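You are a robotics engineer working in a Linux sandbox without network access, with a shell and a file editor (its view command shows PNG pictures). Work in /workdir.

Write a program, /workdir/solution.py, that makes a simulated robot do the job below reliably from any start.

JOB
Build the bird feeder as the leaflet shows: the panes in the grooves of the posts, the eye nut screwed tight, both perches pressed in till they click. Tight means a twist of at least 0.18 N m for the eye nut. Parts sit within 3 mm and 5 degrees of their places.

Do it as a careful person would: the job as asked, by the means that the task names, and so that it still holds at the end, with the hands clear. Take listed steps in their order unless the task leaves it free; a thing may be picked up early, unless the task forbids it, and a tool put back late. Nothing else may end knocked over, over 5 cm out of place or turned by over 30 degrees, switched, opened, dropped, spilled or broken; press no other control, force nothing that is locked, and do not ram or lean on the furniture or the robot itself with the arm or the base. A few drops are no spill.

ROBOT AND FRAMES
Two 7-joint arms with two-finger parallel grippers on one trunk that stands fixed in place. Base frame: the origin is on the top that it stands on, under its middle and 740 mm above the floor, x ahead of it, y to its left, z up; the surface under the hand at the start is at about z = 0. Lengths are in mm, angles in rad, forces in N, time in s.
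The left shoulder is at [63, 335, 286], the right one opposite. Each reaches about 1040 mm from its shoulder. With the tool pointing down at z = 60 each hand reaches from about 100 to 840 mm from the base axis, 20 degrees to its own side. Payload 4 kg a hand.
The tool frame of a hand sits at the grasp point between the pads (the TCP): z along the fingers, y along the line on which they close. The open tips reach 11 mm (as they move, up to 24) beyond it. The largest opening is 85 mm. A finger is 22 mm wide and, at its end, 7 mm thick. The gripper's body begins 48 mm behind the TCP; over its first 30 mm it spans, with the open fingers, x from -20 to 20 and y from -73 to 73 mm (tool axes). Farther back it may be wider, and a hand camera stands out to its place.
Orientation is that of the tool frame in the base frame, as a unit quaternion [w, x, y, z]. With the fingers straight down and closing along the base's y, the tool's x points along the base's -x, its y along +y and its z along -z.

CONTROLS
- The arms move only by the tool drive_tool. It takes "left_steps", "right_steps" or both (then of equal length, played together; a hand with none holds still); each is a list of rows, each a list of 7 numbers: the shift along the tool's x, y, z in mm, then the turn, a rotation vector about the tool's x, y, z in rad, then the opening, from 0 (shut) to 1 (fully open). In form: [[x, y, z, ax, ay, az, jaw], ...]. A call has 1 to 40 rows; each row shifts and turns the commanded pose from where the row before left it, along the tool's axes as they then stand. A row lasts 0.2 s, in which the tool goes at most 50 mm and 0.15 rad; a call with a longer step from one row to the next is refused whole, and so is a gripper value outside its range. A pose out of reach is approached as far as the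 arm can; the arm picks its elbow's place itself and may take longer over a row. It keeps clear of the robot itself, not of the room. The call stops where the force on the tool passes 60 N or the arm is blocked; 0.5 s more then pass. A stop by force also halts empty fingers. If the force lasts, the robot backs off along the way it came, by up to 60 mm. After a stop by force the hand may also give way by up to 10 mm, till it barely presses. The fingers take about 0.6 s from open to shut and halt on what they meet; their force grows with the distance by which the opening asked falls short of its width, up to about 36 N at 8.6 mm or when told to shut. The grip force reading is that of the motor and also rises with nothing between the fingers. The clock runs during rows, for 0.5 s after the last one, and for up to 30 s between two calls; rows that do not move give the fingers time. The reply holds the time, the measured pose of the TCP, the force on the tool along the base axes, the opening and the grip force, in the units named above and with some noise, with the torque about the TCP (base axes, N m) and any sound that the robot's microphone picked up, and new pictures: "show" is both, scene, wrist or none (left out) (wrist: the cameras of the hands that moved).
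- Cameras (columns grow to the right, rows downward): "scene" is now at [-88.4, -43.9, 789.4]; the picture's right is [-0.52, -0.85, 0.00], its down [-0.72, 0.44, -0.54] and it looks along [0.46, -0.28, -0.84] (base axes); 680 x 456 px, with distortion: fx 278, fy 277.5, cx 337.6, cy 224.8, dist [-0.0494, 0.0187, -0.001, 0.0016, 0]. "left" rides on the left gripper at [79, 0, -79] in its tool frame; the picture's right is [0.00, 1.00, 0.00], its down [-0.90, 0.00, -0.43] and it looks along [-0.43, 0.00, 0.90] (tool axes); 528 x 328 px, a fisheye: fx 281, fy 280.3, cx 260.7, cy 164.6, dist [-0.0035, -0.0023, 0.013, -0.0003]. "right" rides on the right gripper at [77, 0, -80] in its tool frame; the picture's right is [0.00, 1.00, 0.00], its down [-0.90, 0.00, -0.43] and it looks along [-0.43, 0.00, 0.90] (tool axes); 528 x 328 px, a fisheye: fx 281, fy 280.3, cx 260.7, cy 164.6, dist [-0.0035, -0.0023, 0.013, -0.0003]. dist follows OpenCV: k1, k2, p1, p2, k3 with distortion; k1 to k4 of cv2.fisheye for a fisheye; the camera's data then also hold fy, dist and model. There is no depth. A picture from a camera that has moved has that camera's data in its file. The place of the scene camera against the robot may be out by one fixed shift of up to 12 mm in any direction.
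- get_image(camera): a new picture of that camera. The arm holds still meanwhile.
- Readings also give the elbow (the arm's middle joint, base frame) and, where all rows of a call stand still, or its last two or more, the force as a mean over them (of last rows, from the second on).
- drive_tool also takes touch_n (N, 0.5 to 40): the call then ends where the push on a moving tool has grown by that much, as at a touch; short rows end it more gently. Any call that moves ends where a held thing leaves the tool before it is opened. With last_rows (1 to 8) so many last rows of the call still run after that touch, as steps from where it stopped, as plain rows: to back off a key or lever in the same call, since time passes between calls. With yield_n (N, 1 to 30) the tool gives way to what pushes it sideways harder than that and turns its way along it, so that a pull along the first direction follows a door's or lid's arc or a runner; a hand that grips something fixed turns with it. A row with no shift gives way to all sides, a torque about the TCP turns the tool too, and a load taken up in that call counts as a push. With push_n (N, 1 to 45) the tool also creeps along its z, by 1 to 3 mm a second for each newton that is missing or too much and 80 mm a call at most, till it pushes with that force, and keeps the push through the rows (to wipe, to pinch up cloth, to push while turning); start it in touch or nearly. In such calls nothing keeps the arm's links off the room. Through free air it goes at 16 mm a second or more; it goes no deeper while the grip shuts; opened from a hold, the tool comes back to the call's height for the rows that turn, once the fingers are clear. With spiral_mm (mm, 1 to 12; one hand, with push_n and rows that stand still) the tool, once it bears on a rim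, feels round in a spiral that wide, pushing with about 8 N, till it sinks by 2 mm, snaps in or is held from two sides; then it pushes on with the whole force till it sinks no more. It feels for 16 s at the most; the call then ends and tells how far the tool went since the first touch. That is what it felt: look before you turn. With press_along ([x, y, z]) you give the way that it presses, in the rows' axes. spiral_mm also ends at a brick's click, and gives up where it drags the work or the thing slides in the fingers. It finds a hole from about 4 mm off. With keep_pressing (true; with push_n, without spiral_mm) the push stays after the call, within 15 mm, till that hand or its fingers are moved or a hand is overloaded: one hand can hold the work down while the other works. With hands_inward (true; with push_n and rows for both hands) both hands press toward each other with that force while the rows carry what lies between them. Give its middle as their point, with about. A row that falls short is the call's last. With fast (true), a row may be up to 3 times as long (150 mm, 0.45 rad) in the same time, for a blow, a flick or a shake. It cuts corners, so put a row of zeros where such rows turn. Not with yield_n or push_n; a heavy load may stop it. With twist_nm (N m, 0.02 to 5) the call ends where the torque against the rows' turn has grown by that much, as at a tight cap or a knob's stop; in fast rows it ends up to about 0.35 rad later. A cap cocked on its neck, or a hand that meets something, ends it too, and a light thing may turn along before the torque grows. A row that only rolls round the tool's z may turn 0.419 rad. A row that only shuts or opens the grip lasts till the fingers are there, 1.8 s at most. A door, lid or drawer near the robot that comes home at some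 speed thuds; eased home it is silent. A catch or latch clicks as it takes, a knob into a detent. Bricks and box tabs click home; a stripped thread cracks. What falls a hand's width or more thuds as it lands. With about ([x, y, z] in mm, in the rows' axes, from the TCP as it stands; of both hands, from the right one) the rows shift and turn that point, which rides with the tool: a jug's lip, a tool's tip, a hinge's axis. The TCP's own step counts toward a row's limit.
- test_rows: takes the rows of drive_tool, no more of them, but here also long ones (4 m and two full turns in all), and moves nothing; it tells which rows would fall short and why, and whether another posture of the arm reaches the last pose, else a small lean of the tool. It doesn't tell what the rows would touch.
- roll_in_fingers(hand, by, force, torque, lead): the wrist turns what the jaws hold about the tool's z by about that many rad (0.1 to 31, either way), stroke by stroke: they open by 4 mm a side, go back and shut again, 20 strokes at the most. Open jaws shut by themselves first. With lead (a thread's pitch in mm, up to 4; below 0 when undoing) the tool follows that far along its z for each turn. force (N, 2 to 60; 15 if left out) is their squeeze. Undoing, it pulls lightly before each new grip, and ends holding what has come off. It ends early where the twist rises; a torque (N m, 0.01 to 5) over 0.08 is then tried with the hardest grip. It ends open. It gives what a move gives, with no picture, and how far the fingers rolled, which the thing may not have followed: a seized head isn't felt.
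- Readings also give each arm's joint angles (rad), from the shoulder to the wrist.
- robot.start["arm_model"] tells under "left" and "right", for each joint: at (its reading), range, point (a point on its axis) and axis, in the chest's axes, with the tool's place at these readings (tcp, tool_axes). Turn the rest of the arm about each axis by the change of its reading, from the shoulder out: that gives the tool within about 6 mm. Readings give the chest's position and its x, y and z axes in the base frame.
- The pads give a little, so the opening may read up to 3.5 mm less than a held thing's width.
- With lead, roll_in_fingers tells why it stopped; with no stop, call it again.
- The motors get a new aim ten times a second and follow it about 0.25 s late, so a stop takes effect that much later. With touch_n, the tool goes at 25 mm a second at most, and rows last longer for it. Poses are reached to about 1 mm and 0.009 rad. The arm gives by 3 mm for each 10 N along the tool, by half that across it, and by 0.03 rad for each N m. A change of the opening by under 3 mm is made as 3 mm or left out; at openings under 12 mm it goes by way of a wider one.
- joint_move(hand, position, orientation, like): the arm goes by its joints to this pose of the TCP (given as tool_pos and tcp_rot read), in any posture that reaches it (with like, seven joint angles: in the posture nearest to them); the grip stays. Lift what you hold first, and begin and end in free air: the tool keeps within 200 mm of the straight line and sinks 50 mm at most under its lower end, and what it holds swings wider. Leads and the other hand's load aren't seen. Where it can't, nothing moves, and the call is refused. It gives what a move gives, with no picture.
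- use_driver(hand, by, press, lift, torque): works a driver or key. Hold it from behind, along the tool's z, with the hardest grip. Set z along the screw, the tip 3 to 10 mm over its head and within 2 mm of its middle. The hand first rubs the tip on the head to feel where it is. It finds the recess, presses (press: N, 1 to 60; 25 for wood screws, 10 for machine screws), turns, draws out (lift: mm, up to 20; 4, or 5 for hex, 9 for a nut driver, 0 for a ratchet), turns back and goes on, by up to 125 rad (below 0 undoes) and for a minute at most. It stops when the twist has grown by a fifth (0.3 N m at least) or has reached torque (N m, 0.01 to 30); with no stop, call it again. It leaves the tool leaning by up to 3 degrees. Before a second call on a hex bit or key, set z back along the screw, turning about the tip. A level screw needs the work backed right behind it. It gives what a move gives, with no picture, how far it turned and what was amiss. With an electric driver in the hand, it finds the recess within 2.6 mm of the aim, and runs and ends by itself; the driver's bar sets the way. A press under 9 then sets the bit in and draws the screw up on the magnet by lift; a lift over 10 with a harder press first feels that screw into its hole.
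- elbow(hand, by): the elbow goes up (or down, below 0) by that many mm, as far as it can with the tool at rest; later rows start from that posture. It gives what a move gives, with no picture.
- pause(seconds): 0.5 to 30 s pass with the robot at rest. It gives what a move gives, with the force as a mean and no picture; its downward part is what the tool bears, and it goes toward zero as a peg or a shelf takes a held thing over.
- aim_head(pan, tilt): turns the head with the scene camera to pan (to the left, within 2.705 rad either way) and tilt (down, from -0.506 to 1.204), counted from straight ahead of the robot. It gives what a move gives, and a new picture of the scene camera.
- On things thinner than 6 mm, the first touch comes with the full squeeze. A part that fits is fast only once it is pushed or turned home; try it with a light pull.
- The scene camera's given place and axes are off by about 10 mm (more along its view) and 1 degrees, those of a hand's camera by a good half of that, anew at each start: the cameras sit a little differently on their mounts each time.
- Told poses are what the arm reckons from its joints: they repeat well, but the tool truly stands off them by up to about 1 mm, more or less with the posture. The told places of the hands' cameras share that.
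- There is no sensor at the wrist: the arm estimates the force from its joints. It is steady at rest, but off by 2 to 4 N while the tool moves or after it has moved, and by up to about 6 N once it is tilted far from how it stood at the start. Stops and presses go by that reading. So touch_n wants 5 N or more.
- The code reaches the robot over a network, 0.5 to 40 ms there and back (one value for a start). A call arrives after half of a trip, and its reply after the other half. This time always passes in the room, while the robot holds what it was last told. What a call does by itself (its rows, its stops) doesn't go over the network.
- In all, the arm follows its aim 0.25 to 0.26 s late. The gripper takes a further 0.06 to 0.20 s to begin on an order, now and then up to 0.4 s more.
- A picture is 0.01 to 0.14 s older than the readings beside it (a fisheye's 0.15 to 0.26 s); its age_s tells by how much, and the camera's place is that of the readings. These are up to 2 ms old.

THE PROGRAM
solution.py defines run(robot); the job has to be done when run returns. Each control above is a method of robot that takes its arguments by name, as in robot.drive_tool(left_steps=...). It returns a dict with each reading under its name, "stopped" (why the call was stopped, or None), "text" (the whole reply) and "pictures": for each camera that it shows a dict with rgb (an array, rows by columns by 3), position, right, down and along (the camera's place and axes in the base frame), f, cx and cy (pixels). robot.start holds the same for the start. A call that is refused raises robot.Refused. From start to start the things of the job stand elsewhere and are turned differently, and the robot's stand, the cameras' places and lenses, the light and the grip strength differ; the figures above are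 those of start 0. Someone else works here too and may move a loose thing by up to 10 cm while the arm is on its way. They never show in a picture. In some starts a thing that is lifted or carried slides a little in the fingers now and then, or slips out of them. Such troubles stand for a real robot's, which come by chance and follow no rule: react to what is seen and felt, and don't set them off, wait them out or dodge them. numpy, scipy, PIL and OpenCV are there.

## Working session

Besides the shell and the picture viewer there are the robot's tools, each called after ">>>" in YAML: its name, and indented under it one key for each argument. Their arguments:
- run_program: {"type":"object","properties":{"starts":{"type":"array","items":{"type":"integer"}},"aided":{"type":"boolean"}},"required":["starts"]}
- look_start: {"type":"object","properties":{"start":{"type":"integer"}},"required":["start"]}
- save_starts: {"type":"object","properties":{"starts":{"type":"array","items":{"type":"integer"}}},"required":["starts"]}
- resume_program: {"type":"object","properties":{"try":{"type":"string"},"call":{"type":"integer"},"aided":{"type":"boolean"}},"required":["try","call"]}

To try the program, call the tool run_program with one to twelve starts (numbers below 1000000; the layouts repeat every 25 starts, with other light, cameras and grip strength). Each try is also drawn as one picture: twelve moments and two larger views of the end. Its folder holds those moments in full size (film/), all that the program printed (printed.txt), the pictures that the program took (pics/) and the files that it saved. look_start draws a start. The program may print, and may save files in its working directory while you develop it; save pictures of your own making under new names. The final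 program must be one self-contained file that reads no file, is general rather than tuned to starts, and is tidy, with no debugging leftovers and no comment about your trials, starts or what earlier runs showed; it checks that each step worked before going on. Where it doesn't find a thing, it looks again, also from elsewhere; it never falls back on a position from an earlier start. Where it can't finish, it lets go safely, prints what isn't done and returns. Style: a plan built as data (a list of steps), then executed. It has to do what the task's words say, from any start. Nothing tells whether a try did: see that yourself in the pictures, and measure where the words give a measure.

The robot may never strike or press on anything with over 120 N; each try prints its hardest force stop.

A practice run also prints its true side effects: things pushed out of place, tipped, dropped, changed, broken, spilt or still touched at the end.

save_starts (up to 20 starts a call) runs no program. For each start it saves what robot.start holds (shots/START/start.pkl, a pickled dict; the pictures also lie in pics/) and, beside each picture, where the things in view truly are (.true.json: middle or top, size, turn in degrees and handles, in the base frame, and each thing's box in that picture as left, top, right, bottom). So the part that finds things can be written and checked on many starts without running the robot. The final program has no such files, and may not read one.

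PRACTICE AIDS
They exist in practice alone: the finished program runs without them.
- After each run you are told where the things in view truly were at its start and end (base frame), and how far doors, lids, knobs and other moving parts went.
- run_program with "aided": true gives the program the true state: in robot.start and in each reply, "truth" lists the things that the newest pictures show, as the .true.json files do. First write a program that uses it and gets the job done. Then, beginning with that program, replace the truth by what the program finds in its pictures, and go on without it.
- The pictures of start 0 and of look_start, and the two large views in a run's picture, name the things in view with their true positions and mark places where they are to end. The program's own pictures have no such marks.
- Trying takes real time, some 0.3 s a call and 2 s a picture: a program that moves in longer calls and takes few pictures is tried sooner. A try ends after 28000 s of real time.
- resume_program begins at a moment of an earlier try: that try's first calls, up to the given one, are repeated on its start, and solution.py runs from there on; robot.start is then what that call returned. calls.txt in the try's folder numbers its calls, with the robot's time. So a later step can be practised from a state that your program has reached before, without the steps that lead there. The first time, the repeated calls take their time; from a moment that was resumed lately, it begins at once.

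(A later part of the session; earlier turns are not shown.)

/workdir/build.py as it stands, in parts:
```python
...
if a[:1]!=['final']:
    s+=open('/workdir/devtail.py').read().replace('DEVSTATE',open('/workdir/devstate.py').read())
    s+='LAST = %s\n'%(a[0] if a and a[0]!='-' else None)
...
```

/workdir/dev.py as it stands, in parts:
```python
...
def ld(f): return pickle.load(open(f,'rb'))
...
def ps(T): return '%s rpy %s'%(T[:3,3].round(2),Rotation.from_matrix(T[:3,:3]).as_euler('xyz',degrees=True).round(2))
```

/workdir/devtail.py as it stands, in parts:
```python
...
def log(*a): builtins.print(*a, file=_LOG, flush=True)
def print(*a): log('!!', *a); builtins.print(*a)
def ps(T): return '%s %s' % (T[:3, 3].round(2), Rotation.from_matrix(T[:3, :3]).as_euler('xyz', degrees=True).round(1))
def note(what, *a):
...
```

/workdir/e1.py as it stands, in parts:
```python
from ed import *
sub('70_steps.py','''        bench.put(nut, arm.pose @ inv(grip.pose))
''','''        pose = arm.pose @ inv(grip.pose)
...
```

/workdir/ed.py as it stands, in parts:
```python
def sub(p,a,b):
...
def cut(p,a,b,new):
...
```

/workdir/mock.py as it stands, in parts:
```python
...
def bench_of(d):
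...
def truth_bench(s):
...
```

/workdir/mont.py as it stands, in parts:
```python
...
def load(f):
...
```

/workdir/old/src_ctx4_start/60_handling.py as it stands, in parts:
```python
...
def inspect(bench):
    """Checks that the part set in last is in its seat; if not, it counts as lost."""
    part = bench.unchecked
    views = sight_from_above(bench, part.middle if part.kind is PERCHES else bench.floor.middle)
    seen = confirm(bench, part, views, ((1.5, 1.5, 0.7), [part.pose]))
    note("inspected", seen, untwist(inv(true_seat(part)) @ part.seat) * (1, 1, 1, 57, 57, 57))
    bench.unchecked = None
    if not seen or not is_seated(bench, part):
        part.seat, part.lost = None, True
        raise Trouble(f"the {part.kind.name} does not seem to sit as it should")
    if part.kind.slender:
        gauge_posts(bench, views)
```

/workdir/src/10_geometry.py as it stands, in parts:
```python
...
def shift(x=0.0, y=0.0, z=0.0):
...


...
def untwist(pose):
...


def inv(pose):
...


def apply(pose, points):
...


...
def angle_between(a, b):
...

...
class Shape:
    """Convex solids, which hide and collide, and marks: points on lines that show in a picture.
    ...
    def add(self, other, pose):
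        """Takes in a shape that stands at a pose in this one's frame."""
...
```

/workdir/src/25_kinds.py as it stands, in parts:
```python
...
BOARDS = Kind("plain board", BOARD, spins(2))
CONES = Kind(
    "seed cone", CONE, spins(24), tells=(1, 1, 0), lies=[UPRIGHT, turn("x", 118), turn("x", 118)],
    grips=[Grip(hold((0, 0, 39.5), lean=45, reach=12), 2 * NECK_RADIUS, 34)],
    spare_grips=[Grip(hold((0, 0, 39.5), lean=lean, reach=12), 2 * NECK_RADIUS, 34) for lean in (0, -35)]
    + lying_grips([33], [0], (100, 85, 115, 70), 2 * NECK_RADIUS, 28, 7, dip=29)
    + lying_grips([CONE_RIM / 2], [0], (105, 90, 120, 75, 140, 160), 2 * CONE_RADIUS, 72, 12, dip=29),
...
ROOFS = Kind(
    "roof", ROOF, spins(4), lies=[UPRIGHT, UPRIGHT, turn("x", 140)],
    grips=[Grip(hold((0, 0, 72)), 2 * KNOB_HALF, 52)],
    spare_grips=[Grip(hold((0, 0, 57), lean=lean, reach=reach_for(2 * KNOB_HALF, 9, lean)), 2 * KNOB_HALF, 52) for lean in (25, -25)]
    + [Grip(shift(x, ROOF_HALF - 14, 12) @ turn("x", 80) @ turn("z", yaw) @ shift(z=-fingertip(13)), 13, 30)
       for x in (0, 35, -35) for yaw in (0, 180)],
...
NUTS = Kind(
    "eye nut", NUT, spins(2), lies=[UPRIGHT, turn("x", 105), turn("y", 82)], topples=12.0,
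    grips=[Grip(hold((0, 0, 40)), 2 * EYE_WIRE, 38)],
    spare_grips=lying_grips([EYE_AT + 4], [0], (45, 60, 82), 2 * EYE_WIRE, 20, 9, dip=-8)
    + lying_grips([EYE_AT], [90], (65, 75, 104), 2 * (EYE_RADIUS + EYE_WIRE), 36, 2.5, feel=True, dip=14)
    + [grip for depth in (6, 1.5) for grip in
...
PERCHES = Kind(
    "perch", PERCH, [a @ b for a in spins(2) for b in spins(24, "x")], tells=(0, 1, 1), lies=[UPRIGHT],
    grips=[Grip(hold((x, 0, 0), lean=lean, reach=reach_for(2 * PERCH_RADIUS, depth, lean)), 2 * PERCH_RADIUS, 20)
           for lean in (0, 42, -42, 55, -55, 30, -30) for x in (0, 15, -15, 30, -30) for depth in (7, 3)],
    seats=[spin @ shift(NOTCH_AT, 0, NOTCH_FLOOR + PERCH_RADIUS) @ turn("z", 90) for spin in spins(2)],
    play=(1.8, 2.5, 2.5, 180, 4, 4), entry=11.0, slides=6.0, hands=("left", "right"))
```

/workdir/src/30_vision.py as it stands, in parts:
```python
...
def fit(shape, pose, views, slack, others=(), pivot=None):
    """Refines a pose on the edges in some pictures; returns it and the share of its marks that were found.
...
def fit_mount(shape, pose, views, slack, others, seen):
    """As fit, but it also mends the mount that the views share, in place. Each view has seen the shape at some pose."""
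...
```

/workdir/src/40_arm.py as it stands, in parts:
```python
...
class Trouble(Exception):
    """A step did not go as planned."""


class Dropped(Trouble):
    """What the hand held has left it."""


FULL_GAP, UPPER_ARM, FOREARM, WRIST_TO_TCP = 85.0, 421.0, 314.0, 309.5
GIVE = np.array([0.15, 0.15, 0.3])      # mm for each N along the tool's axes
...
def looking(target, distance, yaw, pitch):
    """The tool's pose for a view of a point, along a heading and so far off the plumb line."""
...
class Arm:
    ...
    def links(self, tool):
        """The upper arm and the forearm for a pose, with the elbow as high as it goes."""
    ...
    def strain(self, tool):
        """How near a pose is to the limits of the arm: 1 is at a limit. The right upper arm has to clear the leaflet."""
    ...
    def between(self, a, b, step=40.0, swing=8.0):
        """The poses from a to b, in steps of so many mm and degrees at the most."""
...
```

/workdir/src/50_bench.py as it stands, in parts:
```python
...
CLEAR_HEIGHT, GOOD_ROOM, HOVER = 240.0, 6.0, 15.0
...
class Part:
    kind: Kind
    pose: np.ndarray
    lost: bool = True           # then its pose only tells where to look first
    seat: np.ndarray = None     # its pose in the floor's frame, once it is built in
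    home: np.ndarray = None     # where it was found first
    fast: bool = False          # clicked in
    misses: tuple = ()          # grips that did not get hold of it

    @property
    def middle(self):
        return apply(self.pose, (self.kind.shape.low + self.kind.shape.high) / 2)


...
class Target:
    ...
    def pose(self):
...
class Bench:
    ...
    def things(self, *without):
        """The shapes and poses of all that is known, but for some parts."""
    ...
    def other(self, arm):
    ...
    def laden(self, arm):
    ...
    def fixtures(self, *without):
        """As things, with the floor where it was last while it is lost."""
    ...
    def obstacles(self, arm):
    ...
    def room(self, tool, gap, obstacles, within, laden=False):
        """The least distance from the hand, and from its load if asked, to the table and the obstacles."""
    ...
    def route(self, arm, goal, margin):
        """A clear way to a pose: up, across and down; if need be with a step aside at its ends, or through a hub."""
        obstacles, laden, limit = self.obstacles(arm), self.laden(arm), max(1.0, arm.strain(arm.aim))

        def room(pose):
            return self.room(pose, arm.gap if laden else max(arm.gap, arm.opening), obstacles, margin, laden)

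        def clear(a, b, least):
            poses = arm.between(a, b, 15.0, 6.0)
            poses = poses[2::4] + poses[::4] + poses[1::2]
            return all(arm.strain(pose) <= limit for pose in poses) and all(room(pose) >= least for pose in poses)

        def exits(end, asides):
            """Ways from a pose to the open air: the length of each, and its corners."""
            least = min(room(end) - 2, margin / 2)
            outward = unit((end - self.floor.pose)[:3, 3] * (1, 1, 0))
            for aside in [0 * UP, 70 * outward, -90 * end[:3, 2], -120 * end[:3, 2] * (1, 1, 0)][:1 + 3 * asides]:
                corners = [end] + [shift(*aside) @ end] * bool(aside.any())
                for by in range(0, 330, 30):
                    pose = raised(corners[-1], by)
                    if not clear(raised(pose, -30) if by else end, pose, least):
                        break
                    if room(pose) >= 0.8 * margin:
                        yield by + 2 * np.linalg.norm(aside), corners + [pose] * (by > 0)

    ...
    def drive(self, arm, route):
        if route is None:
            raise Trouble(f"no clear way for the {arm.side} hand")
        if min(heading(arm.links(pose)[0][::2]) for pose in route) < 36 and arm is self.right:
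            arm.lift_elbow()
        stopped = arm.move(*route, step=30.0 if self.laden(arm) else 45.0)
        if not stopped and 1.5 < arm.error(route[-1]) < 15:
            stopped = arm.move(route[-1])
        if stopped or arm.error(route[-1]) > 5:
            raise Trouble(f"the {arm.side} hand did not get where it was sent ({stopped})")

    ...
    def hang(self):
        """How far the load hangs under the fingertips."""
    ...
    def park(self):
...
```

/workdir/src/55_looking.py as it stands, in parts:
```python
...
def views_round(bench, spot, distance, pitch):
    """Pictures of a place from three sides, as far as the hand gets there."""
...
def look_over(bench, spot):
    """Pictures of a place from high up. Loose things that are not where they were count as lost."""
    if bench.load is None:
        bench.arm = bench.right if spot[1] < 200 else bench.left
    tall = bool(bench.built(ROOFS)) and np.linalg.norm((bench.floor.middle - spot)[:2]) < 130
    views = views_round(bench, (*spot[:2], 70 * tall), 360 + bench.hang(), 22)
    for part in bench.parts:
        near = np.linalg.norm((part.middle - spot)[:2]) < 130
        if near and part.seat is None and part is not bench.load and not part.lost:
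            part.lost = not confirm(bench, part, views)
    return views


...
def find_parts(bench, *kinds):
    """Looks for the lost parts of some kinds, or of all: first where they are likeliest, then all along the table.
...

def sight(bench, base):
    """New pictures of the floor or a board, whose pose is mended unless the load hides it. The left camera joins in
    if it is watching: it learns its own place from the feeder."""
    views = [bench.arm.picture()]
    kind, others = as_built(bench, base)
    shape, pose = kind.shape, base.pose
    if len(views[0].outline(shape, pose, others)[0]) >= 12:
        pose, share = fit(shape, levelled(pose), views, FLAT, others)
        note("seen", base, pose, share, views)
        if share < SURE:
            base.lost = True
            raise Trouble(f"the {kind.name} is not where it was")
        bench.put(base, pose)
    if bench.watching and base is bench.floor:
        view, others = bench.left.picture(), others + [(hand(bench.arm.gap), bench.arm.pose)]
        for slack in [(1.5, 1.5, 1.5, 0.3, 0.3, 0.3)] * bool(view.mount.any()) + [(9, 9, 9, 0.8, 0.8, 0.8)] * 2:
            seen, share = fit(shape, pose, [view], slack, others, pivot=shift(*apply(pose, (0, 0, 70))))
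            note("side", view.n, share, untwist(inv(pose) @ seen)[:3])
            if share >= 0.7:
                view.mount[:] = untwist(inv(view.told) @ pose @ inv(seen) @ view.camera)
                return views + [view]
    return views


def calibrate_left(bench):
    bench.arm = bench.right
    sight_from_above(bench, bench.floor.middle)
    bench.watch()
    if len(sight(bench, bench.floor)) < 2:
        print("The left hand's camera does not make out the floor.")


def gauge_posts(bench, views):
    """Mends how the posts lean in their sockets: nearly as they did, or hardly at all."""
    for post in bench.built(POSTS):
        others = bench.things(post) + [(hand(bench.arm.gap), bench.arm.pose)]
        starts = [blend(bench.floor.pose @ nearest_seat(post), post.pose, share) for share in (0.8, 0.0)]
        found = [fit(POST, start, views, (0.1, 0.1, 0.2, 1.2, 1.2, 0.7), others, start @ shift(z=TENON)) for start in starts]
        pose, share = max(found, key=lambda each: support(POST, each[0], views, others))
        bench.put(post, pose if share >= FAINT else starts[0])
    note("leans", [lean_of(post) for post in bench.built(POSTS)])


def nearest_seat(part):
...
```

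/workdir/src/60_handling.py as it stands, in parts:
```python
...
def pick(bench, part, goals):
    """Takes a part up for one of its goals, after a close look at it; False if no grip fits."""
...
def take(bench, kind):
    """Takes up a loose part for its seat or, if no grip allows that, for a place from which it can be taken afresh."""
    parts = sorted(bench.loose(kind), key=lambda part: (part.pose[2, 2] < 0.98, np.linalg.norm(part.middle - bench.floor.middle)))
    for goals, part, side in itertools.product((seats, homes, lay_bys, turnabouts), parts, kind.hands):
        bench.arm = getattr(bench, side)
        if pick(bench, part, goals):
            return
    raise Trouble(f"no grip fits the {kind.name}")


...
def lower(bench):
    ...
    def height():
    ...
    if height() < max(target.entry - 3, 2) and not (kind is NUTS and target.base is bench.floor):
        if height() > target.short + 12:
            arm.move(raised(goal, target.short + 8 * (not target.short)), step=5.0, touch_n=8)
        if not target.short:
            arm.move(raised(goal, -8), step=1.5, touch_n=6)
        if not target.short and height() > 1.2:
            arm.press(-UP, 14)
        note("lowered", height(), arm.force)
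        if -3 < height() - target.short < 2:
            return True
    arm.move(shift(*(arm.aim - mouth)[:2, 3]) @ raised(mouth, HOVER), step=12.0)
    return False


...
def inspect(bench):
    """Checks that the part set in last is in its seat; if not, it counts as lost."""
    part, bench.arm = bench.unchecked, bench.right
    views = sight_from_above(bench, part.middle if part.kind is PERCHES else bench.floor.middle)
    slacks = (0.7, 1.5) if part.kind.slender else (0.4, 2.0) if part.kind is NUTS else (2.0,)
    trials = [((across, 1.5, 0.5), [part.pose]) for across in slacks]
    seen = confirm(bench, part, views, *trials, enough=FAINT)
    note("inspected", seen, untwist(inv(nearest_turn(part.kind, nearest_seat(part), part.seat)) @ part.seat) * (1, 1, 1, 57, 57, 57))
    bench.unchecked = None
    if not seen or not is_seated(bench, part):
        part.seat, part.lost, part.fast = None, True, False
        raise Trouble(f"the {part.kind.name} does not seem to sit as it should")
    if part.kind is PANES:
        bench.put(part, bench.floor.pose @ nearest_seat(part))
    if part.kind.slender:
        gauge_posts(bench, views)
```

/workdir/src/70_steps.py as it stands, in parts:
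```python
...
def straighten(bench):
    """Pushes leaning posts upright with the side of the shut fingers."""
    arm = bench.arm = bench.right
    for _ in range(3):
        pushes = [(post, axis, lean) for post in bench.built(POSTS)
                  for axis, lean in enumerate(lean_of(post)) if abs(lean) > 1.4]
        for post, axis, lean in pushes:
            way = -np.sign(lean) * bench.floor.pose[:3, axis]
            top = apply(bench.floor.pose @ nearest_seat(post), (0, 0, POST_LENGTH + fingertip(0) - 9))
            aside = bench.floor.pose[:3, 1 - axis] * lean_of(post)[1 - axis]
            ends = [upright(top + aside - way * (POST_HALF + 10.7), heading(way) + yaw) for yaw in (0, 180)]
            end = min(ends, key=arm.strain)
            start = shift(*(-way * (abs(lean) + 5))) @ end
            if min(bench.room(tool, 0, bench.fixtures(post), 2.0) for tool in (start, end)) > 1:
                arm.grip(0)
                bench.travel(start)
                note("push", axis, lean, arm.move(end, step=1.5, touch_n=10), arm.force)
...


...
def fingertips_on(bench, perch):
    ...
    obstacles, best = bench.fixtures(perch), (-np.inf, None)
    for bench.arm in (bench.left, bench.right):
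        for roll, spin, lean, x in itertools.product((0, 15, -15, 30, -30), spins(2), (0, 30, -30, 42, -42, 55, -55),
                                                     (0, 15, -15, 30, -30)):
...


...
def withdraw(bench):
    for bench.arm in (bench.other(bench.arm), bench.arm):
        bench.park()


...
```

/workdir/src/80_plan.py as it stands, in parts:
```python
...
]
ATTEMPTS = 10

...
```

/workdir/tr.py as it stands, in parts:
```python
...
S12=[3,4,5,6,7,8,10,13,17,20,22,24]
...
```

View /workdir/runs/022_start7/film.png

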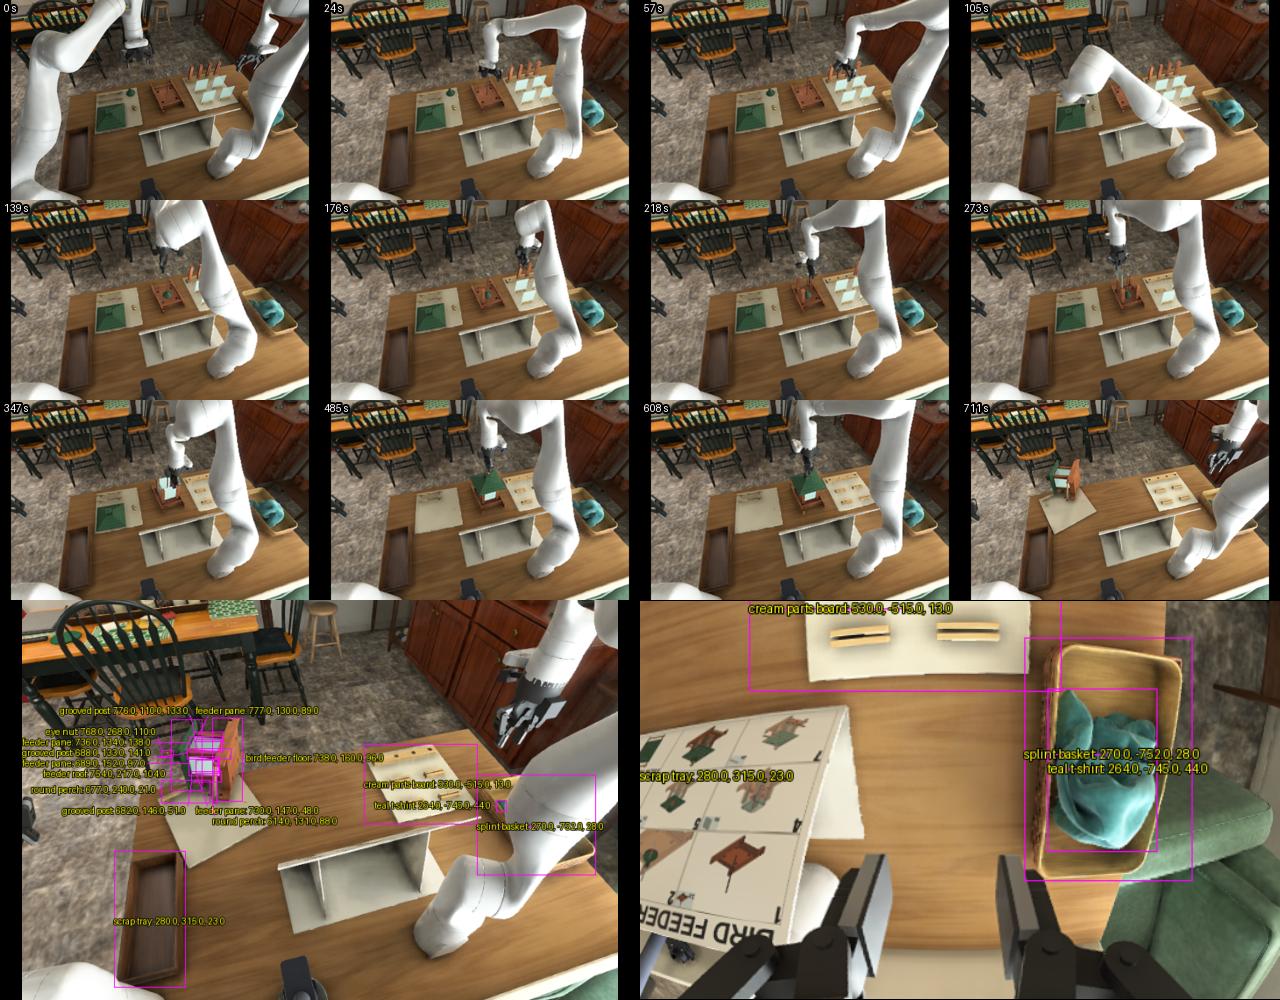

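```bash
cd /workdir && sed -n '/^STEP 10/,$p' runs/022_start1/log.txt | head -48 | cut -c1-190; cat > /tmp/t.py <<'E'
import sys; sys.path.insert(0,'/workdir')
from mock import *
b=bench_of(ld('runs/022_start7/s04.pkl'))
print(ps(b.lookout), ps(b.left.pose), b.watching)
O=b.obstacles(b.left)
print([round(b.room(b.lookout,b.left.gap,[o],25.),1) for o in O], b.left.strain(b.lookout), b.left.strain(b.left.parked), b.route(b.left,b.lookout,20.))
print(np.round([b.left.strain(p) for p in b.left.between(b.left.parked,b.lookout)],2))
E
python3 /tmp/t.py
```

```text
STEP 10 slide pane 2 into its grooves after call 147 t 297.2 cpu 36
   grip 3.0 right 3.34 0 [ 429.58 -475.5   118.25] [-180.    -0.   -89.9] [ 591.4  -247.74  139.8 ] [-180.    -0.   -85.4] 0
   seen board with the rack v[43] 0.95 moved [ 0.11  0.84 -0.09] [-0.   0.1 -0.1] -> [ 529.86 -514.72    0.25] [-0.  0.  0.]
   gripped 2.9 [ 0.2  -0.35  0.04]
   seen floor v[44] 0.85 moved [ 0.09 -0.12  0.59] [-0.1  0.1  0.1] -> [ 543.96 -229.71    0.34] [-0.2  0.1  4.7]
   leans [[-0.1, 0.2], [0.0, -0.1], [-0.7, 0.7], [0.2, 0.6]]
   held pane v[44] 0.63 moved [-0.26  0.   -0.07] [ 0.   0.1 -0. ] -> [ 589.83 -226.01  158.37] [ 0.1  0.1 94.4] 1.3 -0.5 0.0
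   entered False 96.37 [1.  1.  0.6]
   lowered 3.07 [-1.3 -0.1 13.6]
   seen floor v[45] 0.87 moved [-0.07 -1.98 -0.47] [ 0.1 -0.1 -1.1] -> [ 544.05 -231.69   -0.12] [-0.1 -0.   3.6]
   leans [[0.0, 0.2], [0.1, 0.1], [-0.3, 0.4], [-0.4, 1.1]]
   held pane v[45] 0.86 moved [-0.08  0.04  0.31] [-0.   0.3 -0.3] -> [ 590.87 -225.83  158.54] [-0.1  0.6 94.1] 2.5 1.2 0.0
   seen floor v[46] 0.86 moved [-0.06 -0.13  0.45] [ 0. -0.  0.] -> [ 544.   -231.83    0.34] [-0.1 -0.   3.6]
   leans [[0.2, 0.3], [-0.0, 0.2], [-0.3, 0.7], [-0.9, 0.4]]
   held pane v[46] 0.73 moved [-0.29 -0.08  0.1 ] [-0.   0.2 -0.2] -> [ 590.13 -228.46  158.63] [-0.4  0.3 93.5] 1.3 0.7 0.0
   entered True 105.76 [-0.1  0.3  1.7]
   seen floor v[47] 0.89 moved [ 0.44 -0.07  0.11] [ 0. -0. -0.] -> [ 544.44 -231.87    0.44] [-0.  -0.1  3.6]
   leans [[0.1, 0.3], [0.0, 0.4], [-0.3, 0.6], [0.2, 0.7]]
   held pane v[47] 0.77 moved [-0.42 -0.25 -0.1 ] [-0.   0.1 -0.1] -> [ 589.02 -229.28  157.44] [ 0.3  0.2 94.4] 2.5 0.8 0.0
   entered True 105.61 [ 0.9 -0.7  2.4]
!! slide pane 2 into its grooves: the pane does not go in
   seen board with the rack v[48] 0.97 moved [-0.21 -0.71 -0.17] [0.1 0.  0. ] -> [ 529.65 -515.43    0.09] [0.  0.  0.1]
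   held pane v[48] 0.88 moved [-0.13 -0.11 -0.11] [-0.1 -0.1  0. ] -> [ 429.33 -452.16   50.85] [-0.   0.  89.9] 5.4 3.9 0.0
   entered False 10.73 [ 2.4 -0.4  1.8]
   lowered 3.63 [ 0.9 -1.6 13. ]
   seen board with the rack v[49] 0.98 moved [ 0.17  0.77 -0.11] [-0. -0.  0.] -> [ 529.82 -514.65   -0.02] [0.  0.  0.1]
   held pane v[49] 0.91 moved [ 0.21 -0.25  0.22] [-0.2 -0.   0.1] -> [ 430.19 -453.51   51.74] [-0.1  0.1 90.1] 6.8 4.5 0.0
   entered False 10.71 [0.4 0.2 1.5]
   lowered 4.11 [-0.1 -2.5 12.2]
   seen board with the rack v[50] 0.98 moved [-0.16 -0.77  0.32] [ 0.1 -0.   0. ] -> [ 529.66 -515.42    0.29] [ 0.1 -0.   0.1]
   held pane v[50] 0.91 moved [-0.26 -0.29 -0.16] [-0.1 -0.   0.1] -> [ 429.3  -453.29   50.72] [-0.1  0.3 90.1] 5.8 3.0 0.0
   entered False 10.32 [1.  1.6 1.7]
   lowered 3.32 [-0.3 -1.9 13.6]
!! slide pane 2 into its grooves: the pane does not go in
   seen board with the rack v[51] 0.98 moved [-0.06  0.41 -0.1 ] [-0.1  0.  -0. ] -> [ 529.6  -515.01    0.19] [-0.  -0.   0.1]
   held pane v[51] 0.81 moved [-0.32  0.44 -0.02] [ 0.1  0.1 -0. ] -> [ 428.99 -453.34   50.89] [ 0.2  0.1 90.1] 4.1 -3.2 0.0
   entered False 10.67 [0.2 1.1 1.4]
   lowered 2.97 [ 0.   0.5 14.2]
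   seen board with the rack v[52] 0.98 moved [ 0.16 -0.21  0.1 ] [ 0. -0. -0.] -> [ 529.76 -515.22    0.29] [ 0.  -0.   0.1]
   held pane v[52] 0.86 moved [ 0.04 -0.4   0.08] [-0.2  0.   0.1] -> [ 429.57 -452.54   51.  ] [-0.3  0.1 90.2] 4.1 -0.2 0.0
   entered False 10.25 [-0.4  0.6  1.6]
   lowered 2.95 [ 0.6  1.8 15.3]
   seen board with the rack v[53] 0.96 moved [ 0.    0.2  -0.07] [-0.  0. -0.] -> [ 529.76 -515.02    0.22] [-0.   0.   0.1]
   held pane v[53] 0.74 moved [ 0.05 -0.32  0.03] [-0.1 -0.   0.1] -> [ 429.25 -452.78   50.56] [ 0.  -0.3 90. ] 2.7 -2.9 0.0
   entered False 11.12 [ 1.  -0.4  1.8]
   lowered 3.02 [-0.3 -1.  11.7]
!! slide pane 2 into its grooves: the pane does not go in
   seen board with the rack v[54] 0.98 moved [-0.05 -0.07 -0.11] [-0. -0.  0.] -> [ 529.71 -515.09    0.11] [-0.  -0.   0.1]
[421.67 -66.21 216.22] rpy [180.   48.5 128. ] [329.3 419.9 339.6] rpy [-179.89   -0.11    0.23] False
[25.0, 25.0, 25.0, 25.0, 25.0, 25.0, 25.0, 25.0, 25.0, 25.0, 25.0, 25.0, 25.0, 25.0, 25.0, 25.0, 25.0, 25.0] 0.8693864934884088 0.1204665219495154 None
[0.07 0.03 0.08 0.13 0.18 0.23 0.28 0.33 0.38 0.42 0.47 0.51 0.55 0.59 0.62 0.65 0.76 0.89 1.   1.07 1.05 0.98 0.87]
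```

```bash
cd /workdir && cat > /tmp/t.py <<'E'
import sys; sys.path.insert(0,'/workdir')
from mock import *
b=bench_of(ld('runs/022_start7/s04.pkl')); a=b.left
def terms(tool):
    along,(upper,forearm)=tool[:3,2],a.links(tool)
    return int(np.linalg.norm(upper+forearm)),int(angle_between(forearm,along)),int(angle_between(np.cross(along,forearm),tool[:3,1]))
print([terms(p) for p in a.between(a.parked,b.lookout)][-9:])
for f in [(504,-267),(549,-228),(549,-267),(504,-181),(549,-181),(590,-300),(480,-130)]:
    b.floor.pose=shift(*f)
    for far,yaw,pitch in [(330,-52,74),(330,-52,66),(330,-58,66),(330,-62,70)]:
        T=looking(b.floor.pose[:3,3]+(0,0,120),far,yaw,pitch)
        print(terms(T),'%.2f'%max(a.strain(p) for p in a.between(a.parked,T)),'%.0f'%b.room(T,85,b.fixtures(),60),end=' | ')
    print()
E
python3 /tmp/t.py; grep -n "def watch" -A14 old/src_ctx5/50_bench.py
```

```text
[(344, 29, 82), (339, 24, 86), (335, 19, 87), (332, 15, 85), (330, 11, 76), (329, 9, 58), (329, 10, 35), (331, 12, 21), (334, 16, 15)]
(335, 15, 6) 1.27 30 | (402, 7, 163) 1.13 60 | (404, 10, 134) 1.05 60 | (377, 13, 70) 0.96 60 | 
(334, 16, 15) 1.06 60 | (401, 8, 144) 1.10 60 | (409, 15, 113) 0.89 60 | (387, 19, 73) 0.76 60 | 
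(360, 13, 7) 1.17 60 | (427, 9, 167) 1.08 60 | (432, 14, 127) 0.93 60 | (408, 16, 79) 0.86 60 | 
(276, 20, 11) 1.02 48 | (346, 6, 129) 1.17 60 | (354, 14, 100) 0.91 60 | (331, 21, 62) 0.70 60 | 
(307, 19, 22) 0.92 60 | (374, 10, 118) 1.05 60 | (385, 18, 100) 0.80 60 | (366, 24, 68) 0.63 60 | 
(409, 9, 17) 1.19 60 | (473, 13, 166) 0.99 60 | (480, 17, 134) 0.83 60 | (457, 17, 93) 0.83 60 | 
(233, 24, 15) 1.28 41 | (304, 8, 107) 1.11 60 | (314, 18, 90) 0.81 60 | (294, 26, 58) 0.92 60 | 
165:    def watch(self):
166-        """Sets the left hand where its camera sees the feeder from the side, if the right hand leaves it room."""
167-        post = looking(self.floor.pose[:3, 3] + (0, 0, 120), 330, -52, 74)
168-        if not self.watching or self.helper.error(post) > 25:
169-            obstacles = self.things() + [(hand(self.arm.gap), self.arm.pose)]
170-            if min(self.room(raised(post, by), FULL_GAP, obstacles, 25.0) for by in (0, 80)) < 25:
171-                return self.park()
172-            self.watching = True
173-            if self.helper.move(raised(post, 80), post):
174-                self.park()
```

```bash
cd /workdir && cat > /tmp/e.py <<'E'
import sys; sys.path.insert(0,'/workdir')
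from ed import *
sub('40_arm.py','''    """A step did not go as planned."""
''','''    """A step did not go as planned."""
    weight = 1


class Blocked(Trouble):
    """A hand met something on its way."""
    weight = 4
''')
sub('50_bench.py','''        obstacles, laden, limit = self.obstacles(arm), self.laden(arm), max(1.0, arm.strain(arm.aim))
''','''        obstacles, laden = self.obstacles(arm), self.laden(arm)
        limit = max(1.0, arm.strain(arm.aim)) if arm is self.arm else 1.4      # the way to the lookout needs a straight wrist
        lowest = (CLEAR_HEIGHT + self.hang() * laden) * self.floor.lost
''')
sub('50_bench.py','if room(pose) >= 0.8 * margin:','if pose[2, 3] >= lowest and room(pose) >= 0.8 * margin:')
sub('50_bench.py','''            raise Trouble(f"the {arm.side} hand did not get where it was sent ({stopped})")''','''            self.floor.lost = True
            raise Blocked(f"the {arm.side} hand did not get where it was sent")''')
sub('50_bench.py','''    @property
    def lookout''','''    def use(self, arm):
        """Makes an arm the working one."""
        if arm is not self.arm:
            self.park()
        self.arm = arm
        return arm

    @property
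    def lookout''')
sub('55_looking.py','bench.arm = bench.right if spot[1] < 200 else bench.left','bench.use(bench.right if spot[1] < 200 else bench.left)')
cut('55_looking.py','''        for slack in [(1.5, 1.5, 1.5, 0.3''','def gauge_posts','''        for slack in ((2, 2, 2, 0.3, 0.3, 0.3), (6, 6, 6, 0.6, 0.6, 0.6)):
            seen, share = fit(shape, pose, [view], slack, others, pivot=shift(*apply(pose, (0, 0, 70))))
            note("side", view.n, share, untwist(inv(pose) @ seen)[:3])
            if share >= 0.7:
                view.mount = untwist(inv(view.told) @ pose @ inv(seen) @ view.camera)
                return views + [view]
    return views


''')
sub('55_looking.py','''def sight(bench, base):''','''def calibrate_left(bench):
    """Finds where the left hand's camera truly sits, from views of the plain board and the parts on it."""
    find_parts(bench)
    arm, board, shape = bench.use(bench.left), bench.board, Shape()
    parts = [part for part in bench.parts if part.kind in (BOARDS, CONES, ROOFS, NUTS, PERCHES)]
    for part in parts:
        shape.add(part.kind.shape, inv(board.pose) @ part.pose)
    views, others = views_round(bench, board.middle, 230, 22), bench.things(*parts)
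    seen = [fit(shape, board.pose, [view], (9, 9, 9, 0.8, 0.8, 0.8), others)[0] for view in views]
    share = fit_mount(shape, board.pose, views, (1, 1, 0.5, 0.1, 0.1, 0.3), others, seen)[1]
    note("mount", len(views), arm.mount[:3], np.degrees(arm.mount[3:]), share)
    if share < 0.6:
        arm.mount[:] = 0
        for part in parts:
            part.lost = True
        raise Trouble("the views of the board do not agree")


def sight(bench, base):''')
sub('60_handling.py','''        bench.arm = getattr(bench, side)
        if pick(bench, part, goals):
            return
''','''        bench.use(getattr(bench, side))
        if pick(bench, part, goals):
            return
    for part in parts:
        part.lost, part.misses = True, ()
''')
sub('60_handling.py','''    part, bench.arm = bench.unchecked, bench.right
''','''    part = bench.unchecked
    bench.use(bench.right)
''')
sub('60_handling.py','if -3 < height() - target.short < 2:','if -6 < height() - target.short < (3 if kind is ROOFS else 8):')
sub('70_steps.py','''    arm = bench.arm = bench.right
    for _''','''    arm = bench.use(bench.right)
    for _''')
sub('70_steps.py','''    arm = bench.arm = bench.right
    nut''','''    arm = bench.use(bench.right)
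    nut''')
sub('70_steps.py','''    for bench.arm in (bench.left, bench.right):
''','''    for _ in map(bench.use, (bench.left, bench.right)):
''')
sub('70_steps.py','''    for bench.arm in (bench.other(bench.arm), bench.arm):
        bench.park()
''','''    bench.use(bench.other(bench.arm))
    bench.park()
''')
cut('80_plan.py','ATTEMPTS = 10','def run','''PATIENCE = 10       # with the troubles of one step


def carry_out(bench, title, action, *arguments):
    patience = PATIENCE
    while patience > 0:
        try:
            action(bench, *arguments)
            return True
        except Trouble as trouble:
            print(f"{title}: {trouble}")
            patience -= trouble.weight
            if isinstance(trouble, Dropped) and bench.load:
                bench.things()
                bench.load.lost, bench.load = True, None
    return False


''')
sub('/workdir/devtail.py',"def print(*a): log('!!', *a); builtins.print(*a)","def print(*a, last=[None]):\n    log('!!', *a)\n    if a != last[0]: builtins.print(*a)\n    last[0] = a")
E
python3 /tmp/e.py && python3 build.py && cat > /tmp/t.py <<'E'
import sys; sys.path.insert(0,'/workdir')
from mock import *
for s in S12[:6]:
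    b=truth_bench(s); b.right.pose=b.right.aim=b.right.parked; b.arm=b.left
    def tr(T): b.arm.pose=b.arm.aim=T
    b.travel=tr; b.left.picture=lambda: b.left.pose
    print([ (T[:3,3].round().tolist(),round(b.left.strain(T),2)) for T in views_round(b,b.board.middle,230,22)])
E
python3 /tmp/t.py
```

```text
[([534.0, 77.0, 133.0], np.float64(0.73)), ([546.0, 58.0, 133.0], np.float64(0.26)), ([523.0, 57.0, 133.0], np.float64(0.73))]
[([533.0, 98.0, 133.0], np.float64(0.77)), ([547.0, 80.0, 133.0], np.float64(0.22)), ([525.0, 77.0, 133.0], np.float64(0.69))]
[([537.0, 64.0, 133.0], np.float64(0.69)), ([547.0, 43.0, 133.0], np.float64(0.3)), ([524.0, 46.0, 133.0], np.float64(0.76))]
[([533.0, 90.0, 133.0], np.float64(0.77)), ([547.0, 72.0, 133.0], np.float64(0.24)), ([525.0, 69.0, 133.0], np.float64(0.69))]
[([536.0, 105.0, 133.0], np.float64(0.71)), ([547.0, 85.0, 133.0], np.float64(0.21)), ([525.0, 85.0, 133.0], np.float64(0.75))]
[([537.0, 71.0, 133.0], np.float64(0.72)), ([548.0, 51.0, 133.0], np.float64(0.29)), ([525.0, 52.0, 133.0], np.float64(0.73))]
```

```bash
cd /workdir; (OMP_NUM_THREADS=1 nohup nice python3 m4.py pane 2 > /tmp/m4pane.txt 2>&1 &)
```

```text
(no output)
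```

>>> run_program:
  starts: [1,7]
  aided: true

```text
start 1: the program ran to its end; ended at 899 s after 412 calls; force stops 0; side effects: none; picture: runs/023_start1/film.png
truly, at the start (base frame, mm): bird feeder floor middle [543.0, -229.0, 101.0], turned 95.0 degrees; seed cone middle [637.0, -48.0, 28.0], turned 87.0 degrees; grooved post middle [635.0, -613.0, 76.0], turned 90.0 degrees; feeder pane middle [432.0, -453.0, 58.0], turned 90.0 degrees; grooved post middle [635.0, -548.0, 76.0], turned 90.0 degrees; feeder pane middle [432.0, -577.0, 58.0], turned 90.0 degrees; grooved post middle [635.0, -483.0, 76.0], turned 180.0 degrees; feeder pane middle [532.0, -453.0, 58.0], turned 90.0 degrees; grooved post middle [635.0, -418.0, 76.0], turned 0.0 degrees; feeder pane middle [532.0, -577.0, 58.0], turned 90.0 degrees; feeder roof middle [480.0, 90.0, 42.0], turned 87.0 degrees; eye nut middle [502.0, -51.0, 27.0], turned 87.0 degrees; round perch middle [610.0, 88.0, 21.0], turned 87.0 degrees; round perch middle [660.0, 85.0, 21.0], turned 87.0 degrees; leaflet middle [255.0, -225.0, 133.0], turned 89.0 degrees; cream parts board middle [537.0, 47.0, 11.0], turned 87.0 degrees
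truly, at the end (base frame, mm): bird feeder floor middle [543.0, -232.0, 101.0], turned 94.0 degrees; seed cone middle [542.0, -232.0, 38.0], turned -160.0 degrees; grooved post middle [501.0, -281.0, 67.0], turned 4.0 degrees; feeder pane middle [588.0, -229.0, 80.0], turned -85.0 degrees; grooved post middle [592.0, -274.0, 67.0], turned 95.0 degrees; feeder pane middle [546.0, -278.0, 80.0], turned -175.0 degrees; grooved post middle [585.0, -182.0, 67.0], turned -175.0 degrees; feeder pane middle [539.0, -186.0, 80.0], turned -176.0 degrees; grooved post middle [493.0, -189.0, 67.0], turned -85.0 degrees; feeder pane middle [497.0, -236.0, 80.0], turned 95.0 degrees; feeder roof middle [543.0, -232.0, 161.0], turned 94.0 degrees; eye nut middle [543.0, -232.0, 214.0], turned 55.0 degrees; round perch middle [435.0, -240.0, 27.0], turned 94.0 degrees; round perch middle [650.0, -223.0, 27.0], turned 94.0 degrees; scrap tray middle [280.0, 315.0, 23.0], turned 90.0 degrees; teal t-shirt middle [264.0, -746.0, 44.0], its own corners (two of the hem, then the upper outer ends) [[257.0, -748.0, 33.0], [251.0, -743.0, 7.0], [325.0, -756.0, 6.0], [181.0, -777.0, 6.0]], the middle of its top edge [262.0, -804.0, 7.0], 15% lying open
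The eye nut took a twist of 0.37 N m.
lay perch 2 in its notches: the part slipped out of the fingers
END after call 411 cpu 58

start 7: the program ran to its end; ended at 971 s after 443 calls; force stops 0; side effects: none; picture: runs/023_start7/film.png
truly, at the start (base frame, mm): bird feeder floor middle [549.0, -228.0, 101.0], turned 95.0 degrees; seed cone middle [636.0, -3.0, 28.0], turned 87.0 degrees; grooved post middle [635.0, -613.0, 76.0], turned 90.0 degrees; feeder pane middle [432.0, -453.0, 58.0], turned 90.0 degrees; grooved post middle [635.0, -548.0, 76.0], turned 90.0 degrees; feeder pane middle [432.0, -577.0, 58.0], turned 90.0 degrees; grooved post middle [635.0, -482.0, 76.0], turned 180.0 degrees; feeder pane middle [532.0, -453.0, 58.0], turned 90.0 degrees; grooved post middle [635.0, -418.0, 76.0], turned 0.0 degrees; feeder pane middle [532.0, -577.0, 58.0], turned 90.0 degrees; feeder roof middle [478.0, 135.0, 42.0], turned 87.0 degrees; eye nut middle [501.0, -7.0, 27.0], turned 87.0 degrees; round perch middle [609.0, 134.0, 21.0], turned 87.0 degrees; round perch middle [659.0, 131.0, 21.0], turned 87.0 degrees; cream parts board middle [530.0, -515.0, 13.0], turned 90.0 degrees; teal t-shirt middle [264.0, -745.0, 44.0], its own corners (two of the hem, then the upper outer ends) [[257.0, -748.0, 33.0], [251.0, -743.0, 7.0], [325.0, -756.0, 6.0], [181.0, -777.0, 6.0]], the middle of its top edge [262.0, -804.0, 7.0], 15% lying open
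truly, at the end (base frame, mm): bird feeder floor middle [549.0, -230.0, 101.0], turned 95.0 degrees; seed cone middle [550.0, -229.0, 38.0], turned -39.0 degrees; grooved post middle [508.0, -280.0, 67.0], turned 5.0 degrees; feeder pane middle [595.0, -226.0, 80.0], turned 95.0 degrees; grooved post middle [599.0, -271.0, 67.0], turned 96.0 degrees; feeder pane middle [553.0, -276.0, 80.0], turned -175.0 degrees; grooved post middle [591.0, -179.0, 67.0], turned -175.0 degrees; feeder pane middle [544.0, -184.0, 80.0], turned -174.0 degrees; grooved post middle [499.0, -188.0, 67.0], turned -85.0 degrees; feeder pane middle [503.0, -235.0, 80.0], turned -85.0 degrees; feeder roof middle [550.0, -230.0, 161.0], turned 95.0 degrees; eye nut middle [549.0, -230.0, 214.0], turned 54.0 degrees; round perch middle [442.0, -239.0, 27.0], turned 95.0 degrees; round perch middle [657.0, -220.0, 27.0], turned 95.0 degrees; scrap tray middle [280.0, 315.0, 23.0], turned 90.0 degrees; teal t-shirt middle [264.0, -745.0, 44.0], its own corners (two of the hem, then the upper outer ends) [[257.0, -748.0, 33.0], [251.0, -743.0, 7.0], [325.0, -756.0, 6.0], [181.0, -777.0, 6.0]], the middle of its top edge [262.0, -804.0, 7.0], 15% lying open
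start the eye nut on the rod: the eye nut does not seem to sit as it should
The eye nut took a twist of 0.38 N m.
lay perch 2 in its notches: the perch does not seem to sit as it should
END after call 442 cpu 65
```

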